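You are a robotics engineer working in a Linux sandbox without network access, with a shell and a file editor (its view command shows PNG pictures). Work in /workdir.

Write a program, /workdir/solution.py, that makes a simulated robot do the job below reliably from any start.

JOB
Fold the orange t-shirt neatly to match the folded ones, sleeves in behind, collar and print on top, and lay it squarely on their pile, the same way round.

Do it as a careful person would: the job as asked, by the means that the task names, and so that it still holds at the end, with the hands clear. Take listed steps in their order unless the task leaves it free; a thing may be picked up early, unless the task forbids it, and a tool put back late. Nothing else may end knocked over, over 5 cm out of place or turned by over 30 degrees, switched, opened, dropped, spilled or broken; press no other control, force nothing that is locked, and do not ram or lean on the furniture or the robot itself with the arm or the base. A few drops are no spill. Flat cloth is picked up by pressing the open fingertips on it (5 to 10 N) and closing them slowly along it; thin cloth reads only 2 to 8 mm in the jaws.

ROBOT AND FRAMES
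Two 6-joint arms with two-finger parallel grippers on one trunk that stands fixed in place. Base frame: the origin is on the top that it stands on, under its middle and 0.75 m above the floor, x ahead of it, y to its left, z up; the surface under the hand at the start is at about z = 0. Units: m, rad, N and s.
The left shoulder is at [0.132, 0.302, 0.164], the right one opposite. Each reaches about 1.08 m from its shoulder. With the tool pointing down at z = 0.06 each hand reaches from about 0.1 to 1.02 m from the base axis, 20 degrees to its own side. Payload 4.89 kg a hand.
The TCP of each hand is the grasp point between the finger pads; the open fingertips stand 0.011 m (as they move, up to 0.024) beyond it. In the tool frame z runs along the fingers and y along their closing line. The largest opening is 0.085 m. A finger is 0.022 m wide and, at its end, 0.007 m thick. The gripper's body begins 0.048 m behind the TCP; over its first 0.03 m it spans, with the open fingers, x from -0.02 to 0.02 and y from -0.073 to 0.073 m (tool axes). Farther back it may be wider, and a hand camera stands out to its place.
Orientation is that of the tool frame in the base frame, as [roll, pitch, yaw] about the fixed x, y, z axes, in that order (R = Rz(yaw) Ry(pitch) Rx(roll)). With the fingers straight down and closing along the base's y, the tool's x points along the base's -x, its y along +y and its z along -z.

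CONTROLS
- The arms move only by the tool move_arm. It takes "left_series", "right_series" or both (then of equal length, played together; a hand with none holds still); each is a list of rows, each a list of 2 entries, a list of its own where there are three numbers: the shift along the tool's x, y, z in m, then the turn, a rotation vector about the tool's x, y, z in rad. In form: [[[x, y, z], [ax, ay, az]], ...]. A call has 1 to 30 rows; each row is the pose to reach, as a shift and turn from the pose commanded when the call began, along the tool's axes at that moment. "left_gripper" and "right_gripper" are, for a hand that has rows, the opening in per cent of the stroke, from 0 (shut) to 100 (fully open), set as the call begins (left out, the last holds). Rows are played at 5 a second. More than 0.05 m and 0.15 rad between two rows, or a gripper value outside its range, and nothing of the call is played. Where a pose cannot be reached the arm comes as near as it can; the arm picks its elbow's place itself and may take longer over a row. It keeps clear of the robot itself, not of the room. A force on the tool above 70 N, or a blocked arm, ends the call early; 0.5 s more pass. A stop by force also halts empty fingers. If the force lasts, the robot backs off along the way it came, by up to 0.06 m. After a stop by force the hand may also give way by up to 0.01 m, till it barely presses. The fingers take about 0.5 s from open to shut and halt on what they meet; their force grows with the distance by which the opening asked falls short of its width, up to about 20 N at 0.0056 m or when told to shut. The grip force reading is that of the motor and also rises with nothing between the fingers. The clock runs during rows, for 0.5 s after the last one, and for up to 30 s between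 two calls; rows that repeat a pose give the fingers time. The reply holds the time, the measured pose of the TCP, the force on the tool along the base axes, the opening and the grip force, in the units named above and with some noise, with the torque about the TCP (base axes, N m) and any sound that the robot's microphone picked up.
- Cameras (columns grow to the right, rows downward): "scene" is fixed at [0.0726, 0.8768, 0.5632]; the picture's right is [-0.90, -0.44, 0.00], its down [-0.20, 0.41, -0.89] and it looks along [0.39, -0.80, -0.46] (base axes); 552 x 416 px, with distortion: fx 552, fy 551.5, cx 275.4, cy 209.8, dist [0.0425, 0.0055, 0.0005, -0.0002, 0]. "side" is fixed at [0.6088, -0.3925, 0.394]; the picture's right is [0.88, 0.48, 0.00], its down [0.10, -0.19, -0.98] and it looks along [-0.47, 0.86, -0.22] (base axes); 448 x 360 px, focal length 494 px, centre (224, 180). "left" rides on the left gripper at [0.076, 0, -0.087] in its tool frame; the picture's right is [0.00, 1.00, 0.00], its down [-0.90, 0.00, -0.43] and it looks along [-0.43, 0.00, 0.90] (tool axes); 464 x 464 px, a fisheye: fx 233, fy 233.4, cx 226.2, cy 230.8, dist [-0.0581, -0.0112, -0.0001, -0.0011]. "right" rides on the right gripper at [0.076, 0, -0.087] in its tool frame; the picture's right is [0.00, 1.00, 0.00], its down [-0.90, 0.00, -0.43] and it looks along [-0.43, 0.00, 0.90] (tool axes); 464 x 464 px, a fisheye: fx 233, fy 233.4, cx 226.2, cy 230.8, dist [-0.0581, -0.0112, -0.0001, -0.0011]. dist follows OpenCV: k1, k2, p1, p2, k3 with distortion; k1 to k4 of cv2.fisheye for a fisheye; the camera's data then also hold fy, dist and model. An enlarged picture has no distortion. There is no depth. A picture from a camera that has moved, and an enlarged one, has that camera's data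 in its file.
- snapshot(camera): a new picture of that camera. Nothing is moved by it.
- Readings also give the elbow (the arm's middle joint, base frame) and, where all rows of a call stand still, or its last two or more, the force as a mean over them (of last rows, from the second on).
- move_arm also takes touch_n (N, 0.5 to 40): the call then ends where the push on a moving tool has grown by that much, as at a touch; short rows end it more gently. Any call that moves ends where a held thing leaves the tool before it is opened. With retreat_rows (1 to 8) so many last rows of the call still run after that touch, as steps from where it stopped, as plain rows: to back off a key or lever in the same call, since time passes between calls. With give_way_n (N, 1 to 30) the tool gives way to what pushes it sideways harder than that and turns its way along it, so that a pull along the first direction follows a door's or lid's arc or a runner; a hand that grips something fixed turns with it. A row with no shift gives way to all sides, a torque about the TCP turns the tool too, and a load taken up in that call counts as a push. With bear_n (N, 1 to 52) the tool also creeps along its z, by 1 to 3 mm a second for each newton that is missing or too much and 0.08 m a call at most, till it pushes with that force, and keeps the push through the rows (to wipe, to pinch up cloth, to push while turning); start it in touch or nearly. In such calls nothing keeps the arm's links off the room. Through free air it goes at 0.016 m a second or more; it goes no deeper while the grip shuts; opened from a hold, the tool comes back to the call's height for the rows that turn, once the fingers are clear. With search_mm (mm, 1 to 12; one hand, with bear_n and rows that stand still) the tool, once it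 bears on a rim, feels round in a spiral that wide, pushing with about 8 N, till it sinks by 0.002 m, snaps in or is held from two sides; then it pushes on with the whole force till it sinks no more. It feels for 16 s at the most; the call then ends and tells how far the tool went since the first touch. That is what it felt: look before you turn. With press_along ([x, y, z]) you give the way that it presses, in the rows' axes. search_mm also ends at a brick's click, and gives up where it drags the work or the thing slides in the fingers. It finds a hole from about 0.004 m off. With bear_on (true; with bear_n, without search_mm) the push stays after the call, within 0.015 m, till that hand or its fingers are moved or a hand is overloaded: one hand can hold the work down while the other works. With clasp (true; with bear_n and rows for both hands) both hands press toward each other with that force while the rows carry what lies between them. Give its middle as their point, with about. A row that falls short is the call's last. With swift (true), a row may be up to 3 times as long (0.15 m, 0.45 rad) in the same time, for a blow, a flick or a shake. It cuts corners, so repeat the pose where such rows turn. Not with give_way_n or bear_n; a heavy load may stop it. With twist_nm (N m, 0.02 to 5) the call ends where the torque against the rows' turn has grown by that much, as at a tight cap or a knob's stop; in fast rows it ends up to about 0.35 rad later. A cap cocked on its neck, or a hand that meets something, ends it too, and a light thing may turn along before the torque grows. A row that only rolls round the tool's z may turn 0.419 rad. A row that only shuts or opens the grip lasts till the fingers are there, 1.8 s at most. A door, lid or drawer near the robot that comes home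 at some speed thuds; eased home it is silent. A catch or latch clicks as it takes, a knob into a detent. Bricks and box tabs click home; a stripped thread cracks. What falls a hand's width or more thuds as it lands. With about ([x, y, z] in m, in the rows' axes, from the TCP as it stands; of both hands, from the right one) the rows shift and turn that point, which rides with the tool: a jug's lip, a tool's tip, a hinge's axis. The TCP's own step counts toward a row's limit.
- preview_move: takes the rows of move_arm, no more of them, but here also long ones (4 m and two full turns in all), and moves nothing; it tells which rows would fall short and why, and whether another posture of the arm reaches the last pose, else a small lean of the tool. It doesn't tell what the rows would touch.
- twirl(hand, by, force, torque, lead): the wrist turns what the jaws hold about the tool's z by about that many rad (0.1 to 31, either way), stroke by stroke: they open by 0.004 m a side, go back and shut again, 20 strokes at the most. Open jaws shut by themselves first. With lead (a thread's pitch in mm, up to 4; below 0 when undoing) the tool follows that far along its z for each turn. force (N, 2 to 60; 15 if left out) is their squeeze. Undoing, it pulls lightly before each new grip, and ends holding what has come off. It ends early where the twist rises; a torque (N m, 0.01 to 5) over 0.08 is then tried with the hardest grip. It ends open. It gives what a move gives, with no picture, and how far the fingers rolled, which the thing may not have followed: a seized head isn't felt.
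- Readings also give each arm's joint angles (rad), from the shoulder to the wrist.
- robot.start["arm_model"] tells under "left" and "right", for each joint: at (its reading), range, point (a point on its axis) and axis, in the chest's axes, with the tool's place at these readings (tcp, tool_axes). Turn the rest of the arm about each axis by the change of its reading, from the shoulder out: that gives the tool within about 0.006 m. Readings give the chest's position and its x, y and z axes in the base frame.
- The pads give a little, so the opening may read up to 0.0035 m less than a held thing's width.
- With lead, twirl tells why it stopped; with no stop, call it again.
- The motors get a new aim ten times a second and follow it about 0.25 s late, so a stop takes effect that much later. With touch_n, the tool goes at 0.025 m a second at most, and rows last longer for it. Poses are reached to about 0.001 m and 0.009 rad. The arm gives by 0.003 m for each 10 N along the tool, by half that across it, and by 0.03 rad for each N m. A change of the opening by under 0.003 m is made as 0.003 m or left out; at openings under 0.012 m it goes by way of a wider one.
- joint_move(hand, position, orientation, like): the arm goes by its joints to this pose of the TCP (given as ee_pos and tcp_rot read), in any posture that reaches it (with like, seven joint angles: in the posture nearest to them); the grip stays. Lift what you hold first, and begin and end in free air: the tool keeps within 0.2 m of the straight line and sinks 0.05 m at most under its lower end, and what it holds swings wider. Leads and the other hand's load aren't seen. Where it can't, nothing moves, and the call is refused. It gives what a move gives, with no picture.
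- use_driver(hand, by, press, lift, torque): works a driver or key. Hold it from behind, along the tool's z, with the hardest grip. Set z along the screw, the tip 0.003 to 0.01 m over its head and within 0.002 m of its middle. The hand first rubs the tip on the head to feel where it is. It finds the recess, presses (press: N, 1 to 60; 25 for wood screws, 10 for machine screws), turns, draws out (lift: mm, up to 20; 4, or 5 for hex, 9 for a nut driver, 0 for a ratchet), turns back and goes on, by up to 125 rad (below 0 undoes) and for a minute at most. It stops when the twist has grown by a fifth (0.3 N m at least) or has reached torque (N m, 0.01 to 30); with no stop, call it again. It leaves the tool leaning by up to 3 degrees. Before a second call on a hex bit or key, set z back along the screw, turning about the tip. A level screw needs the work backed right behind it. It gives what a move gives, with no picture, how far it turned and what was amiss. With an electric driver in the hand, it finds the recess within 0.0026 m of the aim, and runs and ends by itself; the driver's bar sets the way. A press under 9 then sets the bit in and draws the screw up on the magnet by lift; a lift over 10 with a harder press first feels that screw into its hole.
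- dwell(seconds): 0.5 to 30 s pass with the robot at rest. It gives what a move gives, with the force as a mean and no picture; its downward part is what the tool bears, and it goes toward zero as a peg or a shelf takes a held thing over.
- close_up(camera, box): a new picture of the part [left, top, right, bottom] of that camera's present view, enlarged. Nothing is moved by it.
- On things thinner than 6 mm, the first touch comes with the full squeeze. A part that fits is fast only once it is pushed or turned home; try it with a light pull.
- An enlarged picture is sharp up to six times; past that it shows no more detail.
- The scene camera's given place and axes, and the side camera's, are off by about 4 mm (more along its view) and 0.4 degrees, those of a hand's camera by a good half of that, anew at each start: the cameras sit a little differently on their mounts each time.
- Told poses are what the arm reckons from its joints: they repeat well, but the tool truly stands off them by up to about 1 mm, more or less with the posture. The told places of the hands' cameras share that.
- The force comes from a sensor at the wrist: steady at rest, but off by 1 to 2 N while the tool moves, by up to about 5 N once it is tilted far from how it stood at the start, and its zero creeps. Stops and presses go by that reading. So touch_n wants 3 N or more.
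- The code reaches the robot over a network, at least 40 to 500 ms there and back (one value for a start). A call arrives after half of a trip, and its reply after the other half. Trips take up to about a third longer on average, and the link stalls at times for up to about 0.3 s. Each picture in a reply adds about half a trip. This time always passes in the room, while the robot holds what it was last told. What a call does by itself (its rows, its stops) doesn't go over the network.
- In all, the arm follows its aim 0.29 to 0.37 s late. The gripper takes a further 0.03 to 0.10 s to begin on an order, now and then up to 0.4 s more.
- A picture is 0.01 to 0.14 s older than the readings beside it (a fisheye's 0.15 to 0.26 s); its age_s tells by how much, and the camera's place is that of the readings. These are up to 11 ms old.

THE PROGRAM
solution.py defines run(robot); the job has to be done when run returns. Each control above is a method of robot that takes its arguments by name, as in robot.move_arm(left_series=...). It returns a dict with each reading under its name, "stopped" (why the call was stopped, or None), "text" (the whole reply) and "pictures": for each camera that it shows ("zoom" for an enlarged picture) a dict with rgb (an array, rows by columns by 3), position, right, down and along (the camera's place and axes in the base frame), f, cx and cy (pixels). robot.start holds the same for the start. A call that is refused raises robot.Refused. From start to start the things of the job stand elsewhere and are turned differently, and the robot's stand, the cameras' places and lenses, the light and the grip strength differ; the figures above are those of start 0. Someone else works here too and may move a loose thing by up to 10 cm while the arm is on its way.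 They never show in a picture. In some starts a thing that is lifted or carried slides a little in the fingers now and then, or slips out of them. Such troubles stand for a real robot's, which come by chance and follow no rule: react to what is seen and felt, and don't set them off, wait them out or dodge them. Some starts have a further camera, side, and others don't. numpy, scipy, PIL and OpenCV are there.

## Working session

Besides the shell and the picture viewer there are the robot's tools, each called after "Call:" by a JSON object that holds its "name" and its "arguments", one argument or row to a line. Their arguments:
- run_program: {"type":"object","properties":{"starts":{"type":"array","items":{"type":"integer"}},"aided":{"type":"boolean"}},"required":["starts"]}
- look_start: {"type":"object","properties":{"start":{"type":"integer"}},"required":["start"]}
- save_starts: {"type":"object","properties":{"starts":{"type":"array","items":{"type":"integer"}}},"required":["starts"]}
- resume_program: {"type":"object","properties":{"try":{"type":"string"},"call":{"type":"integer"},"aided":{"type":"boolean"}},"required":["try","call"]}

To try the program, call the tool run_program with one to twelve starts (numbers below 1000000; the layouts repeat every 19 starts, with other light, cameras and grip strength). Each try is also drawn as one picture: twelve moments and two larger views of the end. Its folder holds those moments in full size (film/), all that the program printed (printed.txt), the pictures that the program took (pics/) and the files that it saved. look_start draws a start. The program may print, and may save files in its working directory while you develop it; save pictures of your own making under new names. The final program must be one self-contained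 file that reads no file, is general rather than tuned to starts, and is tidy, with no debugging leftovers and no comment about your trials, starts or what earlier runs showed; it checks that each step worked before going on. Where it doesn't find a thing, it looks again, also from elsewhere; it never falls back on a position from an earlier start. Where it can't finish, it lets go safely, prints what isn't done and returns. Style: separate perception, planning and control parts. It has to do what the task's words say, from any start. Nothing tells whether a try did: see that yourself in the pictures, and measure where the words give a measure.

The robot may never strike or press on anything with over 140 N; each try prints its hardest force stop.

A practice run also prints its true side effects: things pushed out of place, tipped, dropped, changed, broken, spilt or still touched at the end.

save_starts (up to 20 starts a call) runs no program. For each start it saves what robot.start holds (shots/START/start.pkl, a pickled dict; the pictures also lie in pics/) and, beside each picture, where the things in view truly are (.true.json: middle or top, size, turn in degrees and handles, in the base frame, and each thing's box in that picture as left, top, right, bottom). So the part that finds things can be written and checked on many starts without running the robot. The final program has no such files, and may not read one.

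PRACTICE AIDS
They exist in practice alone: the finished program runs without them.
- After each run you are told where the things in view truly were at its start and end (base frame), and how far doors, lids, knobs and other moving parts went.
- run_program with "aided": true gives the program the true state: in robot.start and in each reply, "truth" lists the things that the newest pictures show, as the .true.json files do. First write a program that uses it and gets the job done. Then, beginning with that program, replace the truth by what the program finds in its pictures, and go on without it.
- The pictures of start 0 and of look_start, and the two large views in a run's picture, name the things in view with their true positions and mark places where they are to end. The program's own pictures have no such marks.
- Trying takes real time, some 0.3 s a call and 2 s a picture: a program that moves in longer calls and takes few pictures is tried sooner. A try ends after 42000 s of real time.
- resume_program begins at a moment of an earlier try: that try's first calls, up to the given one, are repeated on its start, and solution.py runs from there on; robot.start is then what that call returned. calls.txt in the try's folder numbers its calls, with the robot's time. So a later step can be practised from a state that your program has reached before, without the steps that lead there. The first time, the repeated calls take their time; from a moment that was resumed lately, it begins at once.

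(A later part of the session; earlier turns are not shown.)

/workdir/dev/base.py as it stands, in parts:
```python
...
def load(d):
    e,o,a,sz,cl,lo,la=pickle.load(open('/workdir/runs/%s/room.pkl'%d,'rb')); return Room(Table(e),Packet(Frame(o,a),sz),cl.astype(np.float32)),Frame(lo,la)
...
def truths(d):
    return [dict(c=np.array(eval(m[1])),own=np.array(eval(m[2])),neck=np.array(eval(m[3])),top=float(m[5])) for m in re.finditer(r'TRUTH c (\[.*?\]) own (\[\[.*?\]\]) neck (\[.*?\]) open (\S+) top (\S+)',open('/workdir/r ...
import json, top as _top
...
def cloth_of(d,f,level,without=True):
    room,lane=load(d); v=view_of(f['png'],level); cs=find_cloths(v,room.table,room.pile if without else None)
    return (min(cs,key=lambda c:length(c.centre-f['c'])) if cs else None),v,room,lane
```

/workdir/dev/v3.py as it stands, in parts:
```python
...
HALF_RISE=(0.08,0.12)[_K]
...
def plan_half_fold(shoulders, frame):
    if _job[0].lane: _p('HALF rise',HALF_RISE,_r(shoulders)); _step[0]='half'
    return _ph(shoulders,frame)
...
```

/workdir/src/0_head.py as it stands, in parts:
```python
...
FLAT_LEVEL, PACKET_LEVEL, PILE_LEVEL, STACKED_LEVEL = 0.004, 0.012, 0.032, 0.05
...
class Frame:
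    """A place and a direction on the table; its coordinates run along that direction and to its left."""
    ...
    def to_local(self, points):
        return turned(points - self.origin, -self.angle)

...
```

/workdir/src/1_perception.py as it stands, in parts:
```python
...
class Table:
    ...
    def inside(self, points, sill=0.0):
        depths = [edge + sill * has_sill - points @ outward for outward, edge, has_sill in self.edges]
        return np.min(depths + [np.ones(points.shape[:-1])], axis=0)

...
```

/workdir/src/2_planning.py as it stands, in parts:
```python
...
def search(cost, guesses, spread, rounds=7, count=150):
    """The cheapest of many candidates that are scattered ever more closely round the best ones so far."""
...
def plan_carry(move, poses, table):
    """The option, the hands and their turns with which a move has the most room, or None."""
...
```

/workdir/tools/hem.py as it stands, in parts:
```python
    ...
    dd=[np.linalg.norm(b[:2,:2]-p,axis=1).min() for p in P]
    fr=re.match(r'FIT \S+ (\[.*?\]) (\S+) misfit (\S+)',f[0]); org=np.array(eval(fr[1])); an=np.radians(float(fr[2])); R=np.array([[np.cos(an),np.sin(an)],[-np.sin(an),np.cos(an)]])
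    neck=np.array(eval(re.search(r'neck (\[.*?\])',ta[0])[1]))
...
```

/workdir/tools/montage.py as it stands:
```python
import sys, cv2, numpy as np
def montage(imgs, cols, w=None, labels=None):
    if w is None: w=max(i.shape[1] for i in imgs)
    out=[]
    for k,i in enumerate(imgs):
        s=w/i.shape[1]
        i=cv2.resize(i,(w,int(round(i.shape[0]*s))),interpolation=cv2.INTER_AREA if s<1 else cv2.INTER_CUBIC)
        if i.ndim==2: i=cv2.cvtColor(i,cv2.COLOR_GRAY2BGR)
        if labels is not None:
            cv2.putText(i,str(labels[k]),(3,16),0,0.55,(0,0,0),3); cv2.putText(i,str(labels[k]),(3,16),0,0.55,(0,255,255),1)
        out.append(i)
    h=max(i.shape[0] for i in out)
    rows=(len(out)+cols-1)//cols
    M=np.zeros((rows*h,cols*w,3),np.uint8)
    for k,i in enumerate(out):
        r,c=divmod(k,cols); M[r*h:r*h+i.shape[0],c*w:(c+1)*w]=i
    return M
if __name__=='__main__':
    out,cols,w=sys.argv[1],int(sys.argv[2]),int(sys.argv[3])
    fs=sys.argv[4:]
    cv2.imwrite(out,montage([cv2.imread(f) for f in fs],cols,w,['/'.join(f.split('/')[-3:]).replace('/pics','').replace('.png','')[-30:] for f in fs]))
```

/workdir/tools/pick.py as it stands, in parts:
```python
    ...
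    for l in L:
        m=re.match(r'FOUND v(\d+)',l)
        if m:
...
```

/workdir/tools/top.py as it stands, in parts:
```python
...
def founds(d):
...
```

View /workdir/viz/b.png

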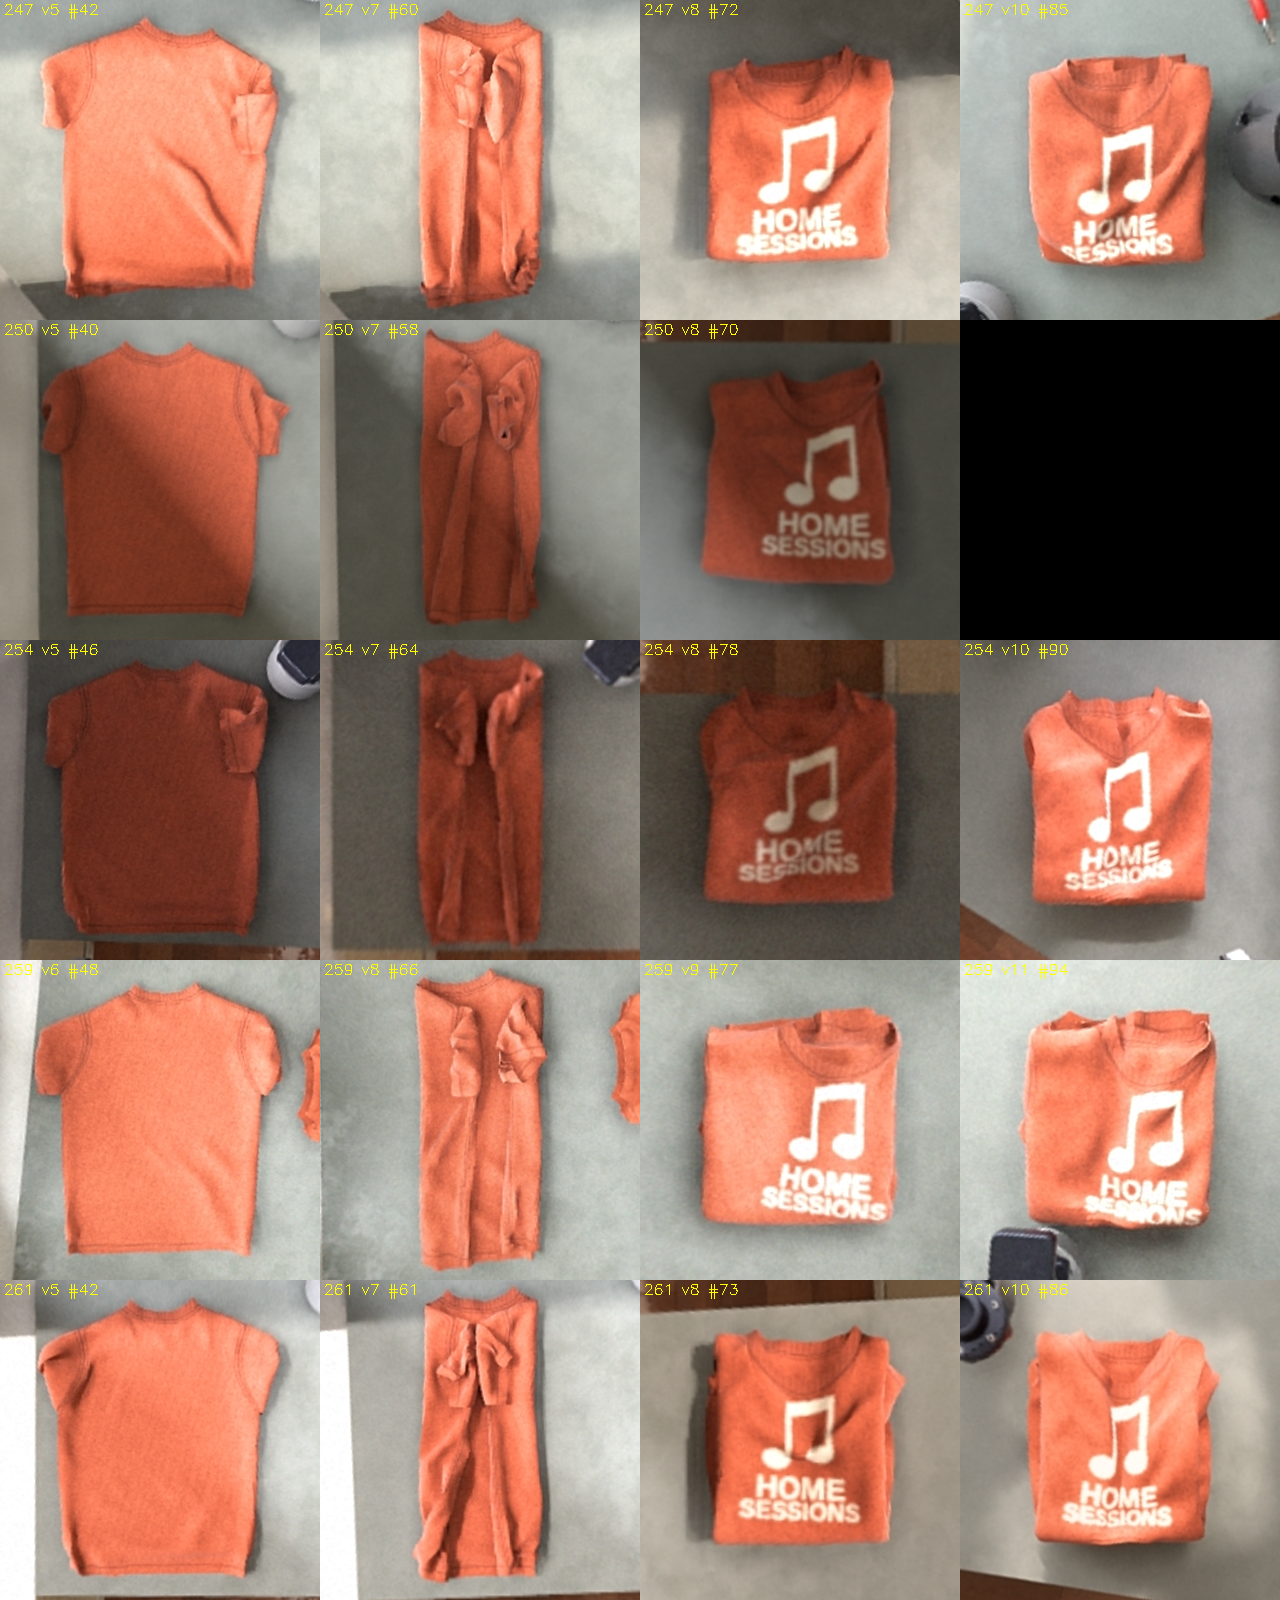

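View /workdir/viz/a.png

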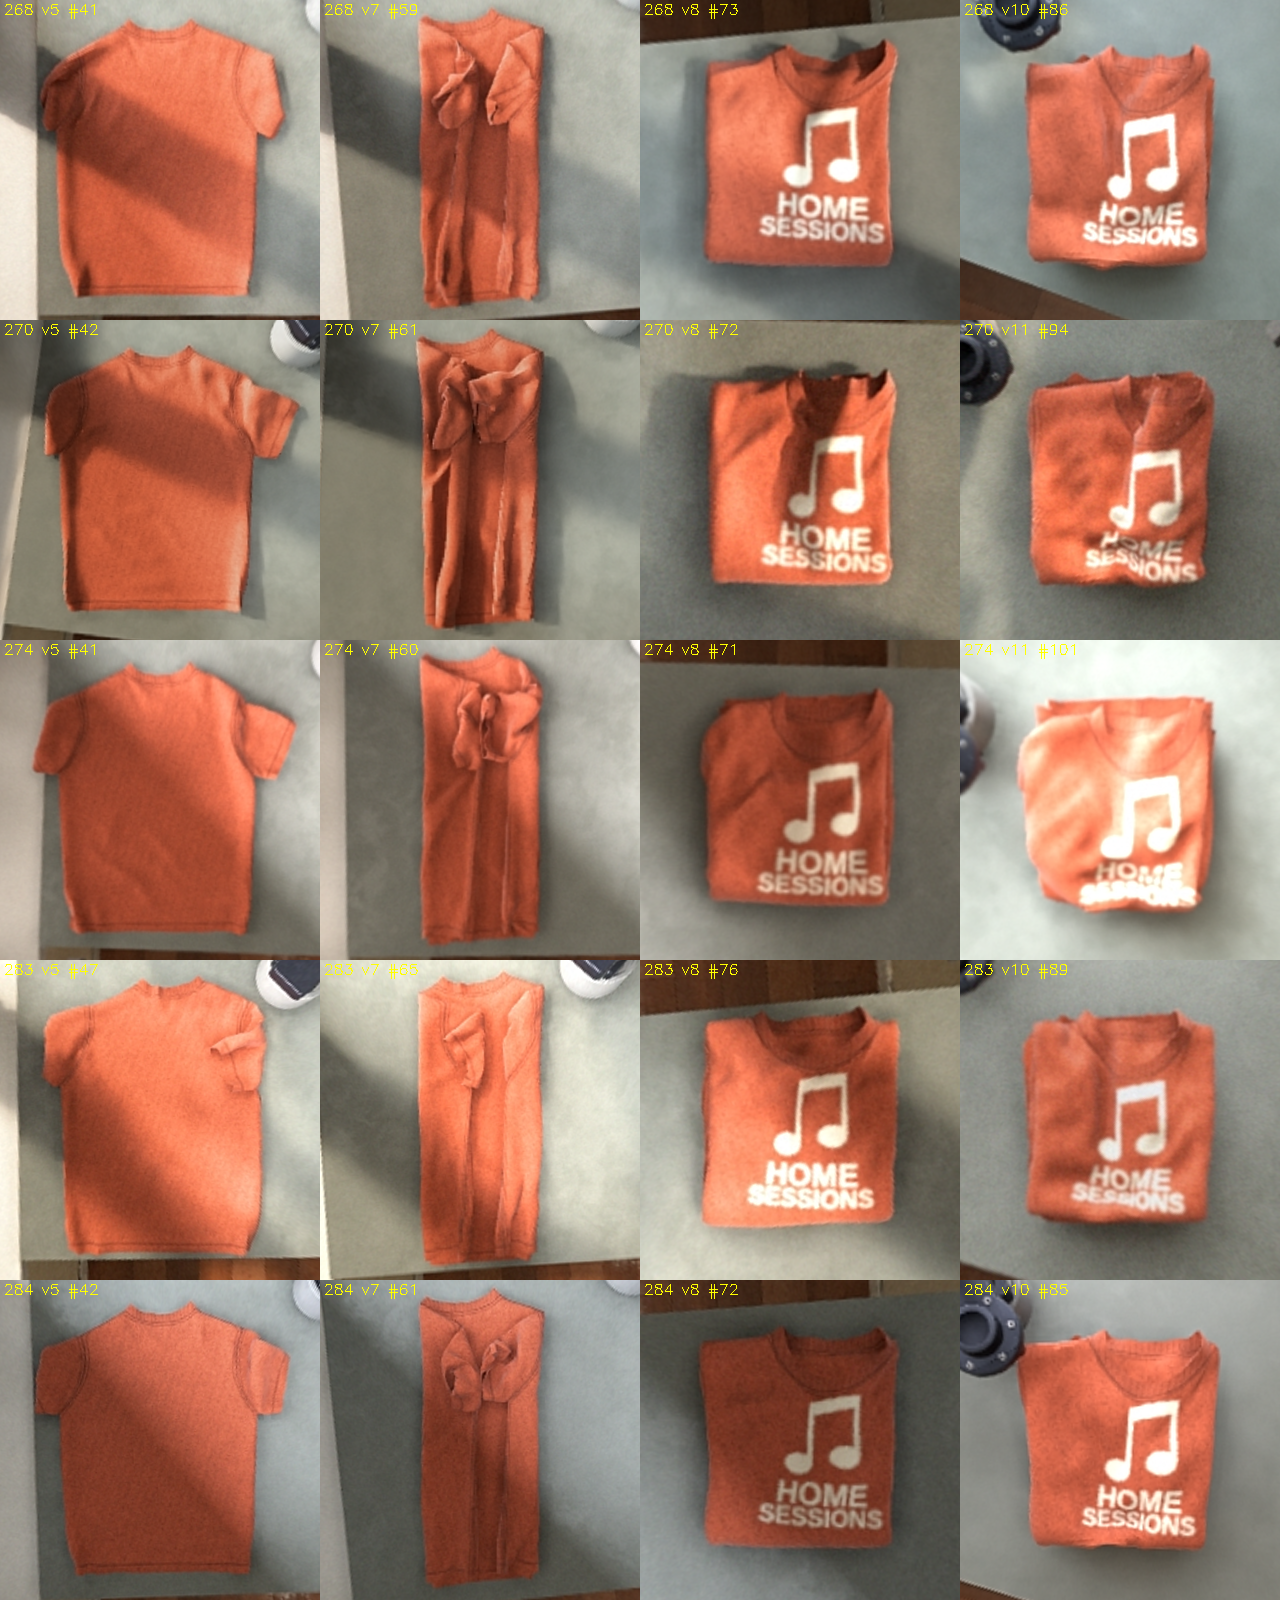

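```bash
cd /workdir; export OMP_NUM_THREADS=1 OPENBLAS_NUM_THREADS=1; ls -la runs/023_start281 | head -20; cat > dev/t24.py <<'E'
exec(open('/workdir/dev/base.py').read())
import resource
room,lane=load('023_start281'); f=Frame(np.array([0.451,0.229]),np.radians(-129.9)); t=time.time(); HALF_RISE=0.08
P={'left':np.array([0.523,0.366,0.42,0,0,0]),'right':np.array([0.36,0.13,0.36,0.84,0.03,-0.01])}
c=plan_carry(plan_half_fold([(0.435,0.075),(0.423,-0.075)],f),P,room.table); print(time.time()-t,c and (c.cost,c.gap),resource.getrusage(0).ru_maxrss/1e3)
E
python dev/t24.py; free -m; for s in 250 259 268 270 274 284 247 283; do echo == $s; grep -v '^  \|^PILE' runs/023_start$s/log.txt | grep -B2 -A5 'STEP plan_side' | grep 'FIT\|CARRY\|TRUTH' | uniq | cut -c1-200; done
```

```text
total 3140
drwxr-xr-x   4 agent agent    4096 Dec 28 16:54 .
drwxr-xr-x 104 agent agent    4096 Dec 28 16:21 ..
-rw-r--r--   1 agent agent    1129 Jan  1  1970 calls.txt
drwxr-xr-x   2 agent agent    4096 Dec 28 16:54 film
-rw-r--r--   1 agent agent 1292393 Jan  1  1970 film.png
-rw-r--r--   1 agent agent    9372 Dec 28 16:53 log.txt
drwxr-xr-x   2 agent agent    4096 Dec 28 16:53 pics
-rw-r--r--   1 agent agent       0 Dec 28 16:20 printed.txt
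-rw-r--r--   1 agent agent  980596 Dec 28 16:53 room.pkl
-rw-r--r--   1 agent agent   74596 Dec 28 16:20 solution.py
-rw-r--r--   1 agent agent  111658 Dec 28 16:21 v01.png
-rw-r--r--   1 agent agent  123957 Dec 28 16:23 v02.png
-rw-r--r--   1 agent agent  121666 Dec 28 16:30 v03.png
-rw-r--r--   1 agent agent  116333 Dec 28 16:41 v04.png
-rw-r--r--   1 agent agent  113598 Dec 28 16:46 v05.png
-rw-r--r--   1 agent agent  113963 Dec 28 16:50 v06.png
-rw-r--r--   1 agent agent  113951 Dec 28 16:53 v07.png
8.094860553741455 (np.float64(3.8784352971245144), np.float64(0.016375062941332584)) 192.024
               total        used        free      shared  buff/cache   available
Mem:            3984         381        3427          13         399        3603
Swap:              0           0           0
== 250
TRUTH c [0.357, 0.029, 0.005] own [[0.424, 0.275, 0.002], [0.624, 0.085, 0.002], [0.422, -0.147, 0.001], [0.14, 0.089, 0.006]] neck [0.221, -0.111, 0.002] open 0.9 top 0.035
FIT () [0.518, 0.188] -135.0 misfit 0.011
CARRY cost 1.4 gap 0.020 cpu 0.5 l [0.608, 0.079] yaw -135 lean [0.0, 0.0] r [0.403, -0.177] yaw -45 lean [-0.14, 0.14]
TRUTH c [0.336, 0.053, 0.007] own [[0.431, 0.279, 0.002], [0.563, 0.131, 0.015], [0.299, -0.054, 0.017], [0.143, 0.091, 0.009]] neck [0.222, -0.11, 0.002] open 0.65 top 0.038
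FIT {1} [0.519, 0.191] -139.2 misfit 0.022
CARRY cost 0.3 gap 0.028 cpu 0.2 l [0.43, 0.268] yaw -139 lean [0.0, 0.0] r [0.153, 0.099] yaw 41 lean [0.08, 0.07]
TRUTH c [0.345, 0.045, 0.009] own [[0.454, 0.246, 0.01], [0.556, 0.144, 0.014], [0.301, -0.055, 0.017], [0.236, -0.011, 0.028]] neck [0.222, -0.109, 0.002] open 0.5 top 0.045
FIT {1, -1} [0.511, 0.206] -135.8 misfit 0.010
== 259
TRUTH c [0.516, 0.003, 0.005] own [[0.36, 0.214, 0.009], [0.64, 0.243, 0.005], [0.691, -0.077, 0.001], [0.372, -0.094, 0.001]] neck [0.527, -0.193, 0.002] open 0.92 top 0.027
FIT () [0.499, 0.226] -84.8 misfit 0.008
CARRY cost 0.1 gap 0.036 cpu 0.3 l [0.64, 0.225] yaw -85 lean [0.0, 0.0] r [0.721, -0.057] yaw 5 lean [0.0, 0.0]
TRUTH c [0.484, 0.003, 0.007] own [[0.365, 0.216, 0.003], [0.542, 0.233, 0.009], [0.509, -0.067, 0.009], [0.372, -0.091, 0.001]] neck [0.529, -0.19, 0.002] open 0.66 top 0.036
FIT {1} [0.5, 0.228] -91.6 misfit 0.016
CARRY cost 0.0 gap 0.102 cpu 0.3 l [0.365, 0.208] yaw -92 lean [0.0, 0.0] r [0.331, -0.07] yaw 88 lean [0.0, 0.0]
TRUTH c [0.49, 0.005, 0.008] own [[0.447, 0.211, 0.018], [0.522, 0.236, 0.009], [0.509, -0.063, 0.009], [0.42, -0.08, 0.029]] neck [0.522, -0.188, 0.002] open 0.52 top 0.035
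FIT {1, -1} [0.496, 0.227] -90.8 misfit 0.011
== 268
TRUTH c [0.369, -0.037, 0.005] own [[0.423, 0.221, 0.005], [0.609, 0.023, 0.005], [0.453, -0.199, 0.002], [0.195, 0.002, 0.001]] neck [0.227, -0.173, 0.002] open 0.9 top 0.031
FIT () [0.531, 0.12] -135.3 misfit 0.012
CARRY cost 0.6 gap 0.025 cpu 0.2 l [0.606, 0.023] yaw 45 lean [0.0, 0.0] r [0.425, -0.232] yaw -45 lean [-0.07, 0.07]
TRUTH c [0.349, -0.016, 0.007] own [[0.428, 0.221, 0.008], [0.565, 0.057, 0.017], [0.34, -0.124, 0.022], [0.198, 0.004, 0.001]] neck [0.23, -0.173, 0.002] open 0.66 top 0.039
FIT {1} [0.534, 0.121] -140.9 misfit 0.017
CARRY cost 0.1 gap 0.034 cpu 0.3 l [0.43, 0.208] yaw 39 lean [0.0, 0.0] r [0.195, 0.061] yaw 39 lean [0.0, 0.0]
TRUTH c [0.357, -0.02, 0.008] own [[0.493, 0.142, 0.014], [0.556, 0.079, 0.015], [0.342, -0.118, 0.022], [0.239, -0.03, 0.026]] neck [0.229, -0.166, 0.002] open 0.51 top 0.039
FIT {1, -1} [0.53, 0.128] -140.0 misfit 0.009
== 270
TRUTH c [0.331, 0.038, 0.004] own [[0.358, 0.305, 0.002], [0.575, 0.126, 0.008], [0.413, -0.118, 0.001], [0.077, 0.076, 0.006]] neck [0.21, -0.118, 0.002] open 0.94 top 0.031
FIT () [0.471, 0.216] -127.3 misfit 0.008
CARRY cost 1.2 gap 0.032 cpu 0.5 l [0.57, 0.127] yaw 53 lean [0.0, 0.0] r [0.409, -0.15] yaw -37 lean [-0.16, 0.12]
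TRUTH c [0.309, 0.057, 0.007] own [[0.359, 0.31, 0.002], [0.507, 0.157, 0.023], [0.291, -0.031, 0.014], [0.082, 0.085, 0.007]] neck [0.213, -0.116, 0.002] open 0.68 top 0.037
FIT {1} [0.482, 0.213] -134.1 misfit 0.017
CARRY cost 0.7 gap 0.026 cpu 0.4 l [0.362, 0.29] yaw 46 lean [0.0, 0.0] r [0.113, 0.106] yaw 46 lean [0.14, 0.14]
TRUTH c [0.323, 0.048, 0.008] own [[0.437, 0.232, 0.017], [0.501, 0.168, 0.021], [0.298, -0.033, 0.015], [0.244, -0.049, 0.026]] neck [0.215, -0.113, 0.002] open 0.5 top 0.036
FIT {1, -1} [0.473, 0.222] -132.2 misfit 0.010
== 274
TRUTH c [0.377, -0.041, 0.004] own [[0.431, 0.217, 0.004], [0.633, 0.02, 0.002], [0.428, -0.201, 0.004], [0.136, 0.018, 0.003]] neck [0.241, -0.18, 0.002] open 0.92 top 0.026
FIT () [0.532, 0.124] -133.0 misfit 0.009
CARRY cost 1.0 gap 0.019 cpu 0.3 l [0.616, 0.027] yaw 47 lean [0.0, 0.0] r [0.468, -0.217] yaw -43 lean [-0.15, 0.14]
TRUTH c [0.353, -0.016, 0.006] own [[0.438, 0.214, 0.002], [0.552, 0.102, 0.021], [0.323, -0.089, 0.012], [0.136, 0.018, 0.003]] neck [0.243, -0.181, 0.002] open 0.67 top 0.035
FIT {1} [0.536, 0.123] -138.9 misfit 0.015
CARRY cost 0.4 gap 0.017 cpu 0.3 l [0.436, 0.208] yaw 41 lean [0.0, 0.0] r [0.165, 0.039] yaw 41 lean [0.08, 0.07]
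TRUTH c [0.365, -0.025, 0.008] own [[0.485, 0.159, 0.014], [0.544, 0.117, 0.018], [0.328, -0.092, 0.012], [0.257, -0.106, 0.028]] neck [0.248, -0.182, 0.002] open 0.5 top 0.038
FIT {1, -1} [0.528, 0.134] -135.5 misfit 0.010
== 284
TRUTH c [0.356, -0.036, 0.004] own [[0.425, 0.218, 0.002], [0.617, 0.019, 0.002], [0.398, -0.22, 0.001], [0.122, 0.019, 0.004]] neck [0.212, -0.168, 0.002] open 0.93 top 0.039
FIT () [0.523, 0.12] -136.8 misfit 0.010
CARRY cost 0.5 gap 0.026 cpu 0.3 l [0.6, 0.018] yaw 43 lean [0.0, 0.0] r [0.439, -0.22] yaw 133 lean [-0.07, 0.07]
TRUTH c [0.338, -0.011, 0.006] own [[0.43, 0.224, 0.002], [0.538, 0.102, 0.011], [0.33, -0.094, 0.009], [0.128, 0.024, 0.004]] neck [0.214, -0.168, 0.002] open 0.68 top 0.039
FIT {1} [0.53, 0.116] -141.8 misfit 0.016
CARRY cost 0.5 gap 0.024 cpu 0.3 l [0.431, 0.208] yaw 38 lean [0.0, 0.0] r [0.163, 0.046] yaw 38 lean [0.16, 0.12]
TRUTH c [0.348, -0.021, 0.008] own [[0.491, 0.14, 0.024], [0.532, 0.113, 0.011], [0.333, -0.093, 0.009], [0.242, -0.078, 0.042]] neck [0.214, -0.167, 0.002] open 0.51 top 0.042
FIT {1, -1} [0.525, 0.123] -141.1 misfit 0.009
== 247
TRUTH c [0.375, 0.073, 0.006] own [[0.396, 0.295, 0.001], [0.625, 0.142, 0.002], [0.434, -0.119, 0.001], [0.219, 0.08, 0.017]] neck [0.234, -0.061, 0.002] open 0.85 top 0.04
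FIT () [0.513, 0.233] -130.3 misfit 0.017
CARRY cost 0.0 gap 0.094 cpu 0.2 l [0.612, 0.138] yaw 50 lean [0.0, 0.0] r [0.43, -0.139] yaw 50 lean [0.0, 0.0]
TRUTH c [0.361, 0.085, 0.007] own [[0.396, 0.293, 0.001], [0.556, 0.199, 0.026], [0.327, -0.036, 0.022], [0.223, 0.071, 0.013]] neck [0.246, -0.07, 0.002] open 0.65 top 0.039
FIT {1} [0.518, 0.23] -131.7 misfit 0.020
CARRY cost 0.0 gap 0.044 cpu 0.3 l [0.402, 0.296] yaw 48 lean [0.0, 0.0] r [0.188, 0.099] yaw 48 lean [0.0, 0.0]
TRUTH c [0.37, 0.079, 0.009] own [[0.433, 0.25, 0.03], [0.549, 0.208, 0.025], [0.319, -0.033, 0.024], [0.285, 0.025, 0.01]] neck [0.24, -0.062, 0.002] open 0.5 top 0.039
FIT {1, -1} [0.516, 0.24] -132.4 misfit 0.016
== 283
TRUTH c [0.29, 0.001, 0.005] own [[0.355, 0.262, 0.002], [0.545, 0.055, 0.002], [0.331, -0.175, 0.001], [0.158, 0.0, 0.033]] neck [0.146, -0.126, 0.002] open 0.87 top 0.037
FIT () [0.453, 0.168] -135.8 misfit 0.013
CARRY cost 0.7 gap 0.021 cpu 0.3 l [0.536, 0.056] yaw 44 lean [0.0, 0.0] r [0.367, -0.168] yaw 44 lean [-0.07, -0.07]
TRUTH c [0.274, 0.017, 0.006] own [[0.352, 0.261, 0.002], [0.474, 0.122, 0.015], [0.234, -0.102, 0.019], [0.163, -0.004, 0.033]] neck [0.153, -0.13, 0.002] open 0.65 top 0.037
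FIT {1} [0.453, 0.155] -138.4 misfit 0.011
CARRY cost 2.5 gap 0.014 cpu 1.1 l [0.346, 0.242] yaw 42 lean [0.0, 0.0] r [0.116, 0.044] yaw 42 lean [0.3, 0.27]
TRUTH c [0.275, 0.016, 0.008] own [[0.417, 0.183, 0.018], [0.464, 0.134, 0.018], [0.224, -0.091, 0.021], [0.153, -0.005, 0.006]] neck [0.142, -0.121, 0.002] open 0.51 top 0.034
FIT {1, -1} [0.447, 0.163] -139.3 misfit 0.008
```

```bash
cd /workdir; python tools/top.py 400 4 7 runs/023_start{250,268,274,284}
```

```text
(no output)
```

View /workdir/viz/a.png

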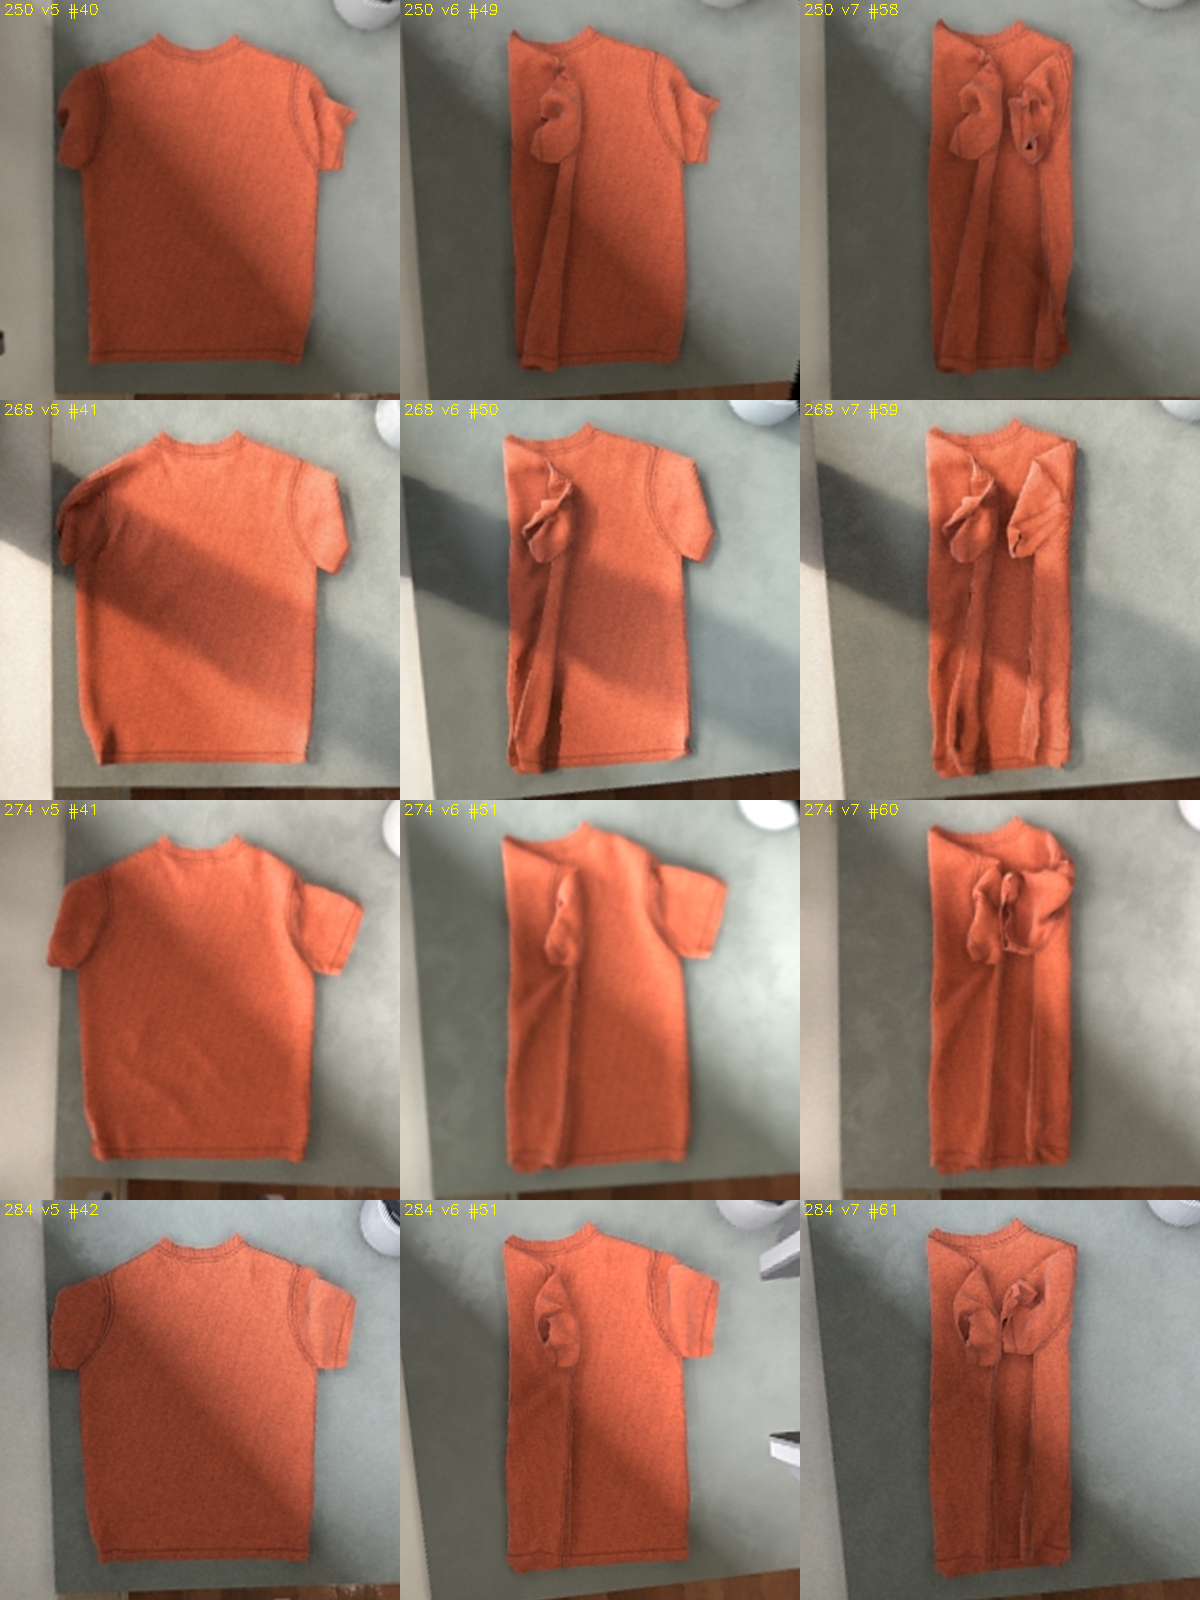

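```bash
cd /workdir; export OMP_NUM_THREADS=1 OPENBLAS_NUM_THREADS=1; cat > dev/t25.py <<'E'
exec(open('/workdir/dev/base.py').read())
def edge(c,f,side,al):
    o=f.to_local(c.outline); return [ (side*o[np.abs(o[:,0]-a)<0.006,1]).max(initial=-1) for a in al]
for p in sorted(glob.glob('/workdir/runs/%s_start*'%sys.argv[1])):
    d=p.split('/')[-1]; L=[l for l in open(p+'/log.txt').read().split('\n') if not l.startswith(('  ','PILE'))]
    F={f['v']:f for f in _top.founds(p)}
    steps=[i for i,l in enumerate(L) if l.startswith('STEP plan_side_fold')][:2]
    if len(steps)<2: continue
    fit=[re.match(r'FIT \S+ (\[.*?\]) (\S+)',l) for l in L[:steps[0]] if l.startswith('FIT')][-1]; f0=Frame(np.array(eval(fit[1])),np.radians(float(fit[2])))
    for side,i in zip((1,-1),steps):
        fit=[re.match(r'FIT .*?(\[.*?\]) (\S+)',l) for l in L[:i] if l.startswith('FIT')][-1]; f=Frame(np.array(eval(fit[1])),np.radians(float(fit[2])))
        hs=re.findall(r'([lr]) (\[.*?\]) yaw (\S+) lean (\[.*?\])',L[i+1]); v=int(re.match(r'FOUND v(\d+)',next(l for l in L[i:] if l.startswith('FOUND')))[1])
        if v not in F or len(hs)<2: continue
        c,vw,room,lane=cloth_of(d,F[v],FLAT_LEVEL)
        nk=[np.array(eval(re.search(r'neck (\[.*?\])',l)[1]))[:2] for l in ([l for l in L[:i] if l.startswith('TRUTH')][-1],next(l for l in L[i:] if l.startswith('TRUTH')))]
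        s=''.join(' %s %s in %.3f |'%('Q' if abs(np.sin(np.radians(float(y))-f.angle))>0.7 else '0',f.to_local(np.array(eval(pl)))*(1,side),room.table.inside(np.array(eval(pl)))) for h,pl,y,le in hs)
        print(d[:3],d[9:].rjust(3),'%2d'%side,s,np.array(edge(c,f,side,(0.03,0.12,0.22,0.31,0.385))),'neck %.3f>%.3f'%tuple(side*f.to_local(n)[1] for n in nk))
E
(python dev/t25.py '02[03]' > /tmp/a.txt & python dev/t25.py 022 > /tmp/b.txt; wait); cat /tmp/a.txt /tmp/b.txt | sort -k3,3n -s
```

```text
020 105 -1  0 [0.022 0.14 ] in 0.045 | 0 [0.295 0.148] in 0.315 | [0.093 0.097 0.103 0.104 0.1  ] neck -0.008>0.003
020 112 -1  0 [0.017 0.132] in 0.021 | 0 [0.333 0.19 ] in 0.332 | [0.098 0.099 0.093 0.088 0.085] neck -0.006>-0.005
020 118 -1  0 [0.012 0.137] in 0.031 | 0 [0.333 0.175] in 0.347 | [0.09  0.089 0.087 0.087 0.089] neck -0.015>-0.005
020 120 -1  0 [0.015 0.128] in 0.041 | 0 [0.301 0.192] in 0.315 | [0.097 0.1   0.096 0.091 0.092] neck -0.021>-0.017
020 121 -1  0 [0.024 0.125] in 0.022 | 0 [0.304 0.165] in 0.297 | [0.099 0.099 0.101 0.096 0.095] neck 0.002>0.009
020 127 -1  0 [0.015 0.133] in 0.182 | 0 [0.337 0.174] in 0.298 | [0.097 0.097 0.095 0.096 0.088] neck 0.001>0.006
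020  84 -1  0 [0.017 0.123] in 0.030 | 0 [0.298 0.193] in 0.306 | [0.098 0.098 0.097 0.097 0.097] neck -0.009>-0.008
020  85 -1  0 [0.022 0.132] in 0.042 | 0 [0.292 0.185] in 0.309 | [0.102 0.101 0.095 0.093 0.094] neck -0.010>-0.003
020  88 -1  0 [0.015 0.127] in 0.362 | 0 [0.336 0.204] in 0.381 | [0.107 0.099 0.09  0.088 0.087] neck 0.000>-0.002
020  91 -1  0 [0.016 0.122] in 0.047 | 0 [0.333 0.176] in 0.358 | [0.097 0.096 0.092 0.091 0.096] neck -0.025>-0.025
020  95 -1  0 [0.013 0.132] in 0.216 | 0 [0.339 0.214] in 0.270 | [0.088 0.098 0.096 0.091 0.088] neck 0.005>0.005
022 152 -1  0 [0.02  0.135] in 0.199 | 0 [0.32  0.224] in 0.271 | [0.096 0.098 0.093 0.089 0.082] neck -0.008>-0.006
022 153 -1  0 [0.019 0.13 ] in 0.025 | 0 [0.338 0.211] in 0.333 | [0.101 0.105 0.098 0.089 0.084] neck -0.028>-0.035
022 156 -1  0 [0.011 0.133] in 0.050 | 0 [0.334 0.198] in 0.371 | [0.085 0.09  0.085 0.084 0.08 ] neck -0.015>-0.018
022 174 -1  0 [0.026 0.13 ] in 0.041 | 0 [0.311 0.164] in 0.318 | [0.099 0.099 0.098 0.098 0.102] neck -0.051>-0.048
022 179 -1  0 [0.012 0.13 ] in 0.041 | 0 [0.332 0.221] in 0.358 | [0.093 0.091 0.089 0.087 0.084] neck 0.014>0.013
022 181 -1  0 [0.019 0.134] in 0.043 | 0 [0.291 0.176] in 0.312 | [0.096 0.097 0.093 0.095 0.103] neck -0.003>-0.003
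022 197 -1  0 [0.026 0.137] in 0.020 | 0 [0.329 0.174] in 0.318 | [0.093 0.096 0.101 0.103 0.098] neck 0.021>0.028
022 203 -1  0 [0.014 0.135] in 0.186 | 0 [0.339 0.215] in 0.262 | [0.098 0.096 0.093 0.087 0.086] neck -0.010>-0.011
022 206 -1  0 [0.018 0.134] in 0.178 | 0 [0.326 0.199] in 0.281 | [0.098 0.101 0.101 0.1   0.099] neck -0.015>-0.020
022 226 -1  0 [0.018 0.129] in 0.021 | 0 [0.336 0.187] in 0.336 | [0.098 0.1   0.099 0.1   0.098] neck 0.001>-0.004
020 105  1  0 [0.019 0.135] in 0.063 | 0 [0.316 0.187] in 0.022 | [0.098 0.096 0.089 0.083 0.079] neck -0.008>-0.004
020 112  1  0 [0.023 0.142] in 0.045 | 0 [0.34 0.18] in 0.050 | [0.095 0.094 0.087 0.083 0.085] neck -0.005>-0.005
020 118  1  0 [0.02 0.14] in 0.053 | Q [0.3   0.188] in 0.016 | [0.098 0.1   0.091 0.083 0.077] neck 0.001>0.000
020 120  1  0 [0.021 0.143] in 0.057 | 0 [0.294 0.183] in 0.047 | [0.087 0.087 0.083 0.082 0.079] neck 0.005>0.010
020 121  1  0 [0.015 0.139] in 0.038 | 0 [0.326 0.189] in 0.052 | [0.091 0.095 0.094 0.092 0.09 ] neck -0.007>-0.003
020 127  1  0 [0.019 0.127] in 0.075 | 0 [0.301 0.173] in 0.202 | [0.094 0.098 0.091 0.09  0.091] neck -0.013>-0.004
020  84  1  0 [0.014 0.124] in 0.041 | 0 [0.338 0.171] in 0.033 | [0.088 0.085 0.083 0.083 0.084] neck -0.002>0.003
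020  85  1  0 [0.014 0.14 ] in 0.049 | 0 [0.298 0.177] in 0.033 | [0.094 0.094 0.091 0.088 0.087] neck -0.000>0.005
020  88  1  0 [0.011 0.138] in 0.202 | 0 [0.313 0.174] in 0.041 | [0.094 0.094 0.09  0.086 0.084] neck -0.010>-0.008
020  91  1  0 [0.025 0.139] in 0.054 | Q [0.323 0.18 ] in 0.014 | [0.083 0.079 0.069 0.061 0.059] neck -0.011>-0.011
020  95  1  0 [0.014 0.134] in 0.060 | 0 [0.338 0.17 ] in 0.227 | [0.097 0.096 0.094 0.09  0.088] neck -0.014>-0.009
020  98  1  0 [0.014 0.133] in 0.071 | Q [0.291 0.179] in 0.022 | [0.094 0.085 0.073 0.068 0.07 ] neck -0.001>0.002
022 152  1  0 [0.016 0.124] in 0.069 | 0 [0.337 0.169] in 0.228 | [0.092 0.095 0.091 0.088 0.085] neck 0.000>0.003
022 153  1  0 [0.012 0.139] in 0.032 | Q [0.339 0.178] in 0.014 | [0.096 0.085 0.075 0.059 0.058] neck -0.008>-0.009
022 156  1  0 [0.01  0.137] in 0.057 | 0 [0.337 0.186] in 0.016 | [0.094 0.095 0.093 0.093 0.092] neck 0.009>0.017
022 174  1  0 [0.015 0.141] in 0.052 | Q [0.339 0.176] in 0.019 | [0.09  0.082 0.071 0.055 0.049] neck 0.004>0.005
022 179  1  0 [0.022 0.137] in 0.052 | 0 [0.336 0.179] in 0.017 | [0.095 0.098 0.098 0.096 0.093] neck -0.015>-0.012
022 181  1  0 [0.018 0.142] in 0.054 | 0 [0.338 0.18 ] in 0.024 | [0.09  0.092 0.088 0.086 0.085] neck -0.008>-0.003
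022 197  1  0 [0.016 0.136] in 0.039 | 0 [0.325 0.185] in 0.058 | [0.094 0.097 0.095 0.094 0.091] neck -0.019>-0.018
022 203  1  0 [0.014 0.137] in 0.067 | 0 [0.304 0.179] in 0.212 | [0.098 0.095 0.089 0.086 0.084] neck -0.004>-0.000
022 206  1  0 [0.016 0.126] in 0.077 | 0 [0.336 0.181] in 0.237 | [0.089 0.096 0.092 0.087 0.085] neck 0.005>0.009
022 226  1  0 [0.018 0.138] in 0.031 | 0 [0.337 0.181] in 0.022 | [0.088 0.088 0.086 0.084 0.084] neck -0.013>-0.009Traceback (most recent call last):
  File "/workdir/dev/t25.py", line 12, in <module>
    hs=re.findall(r'([lr]) (\[.*?\]) yaw (\S+) lean (\[.*?\])',L[i+1]); v=int(re.match(r'FOUND v(\d+)',next(l for l in L[i:] if l.startswith('FOUND')))[1])
                                                                                                       ~~~~^^^^^^^^^^^^^^^^^^^^^^^^^^^^^^^^^^^^^^^^^^^
StopIteration
```

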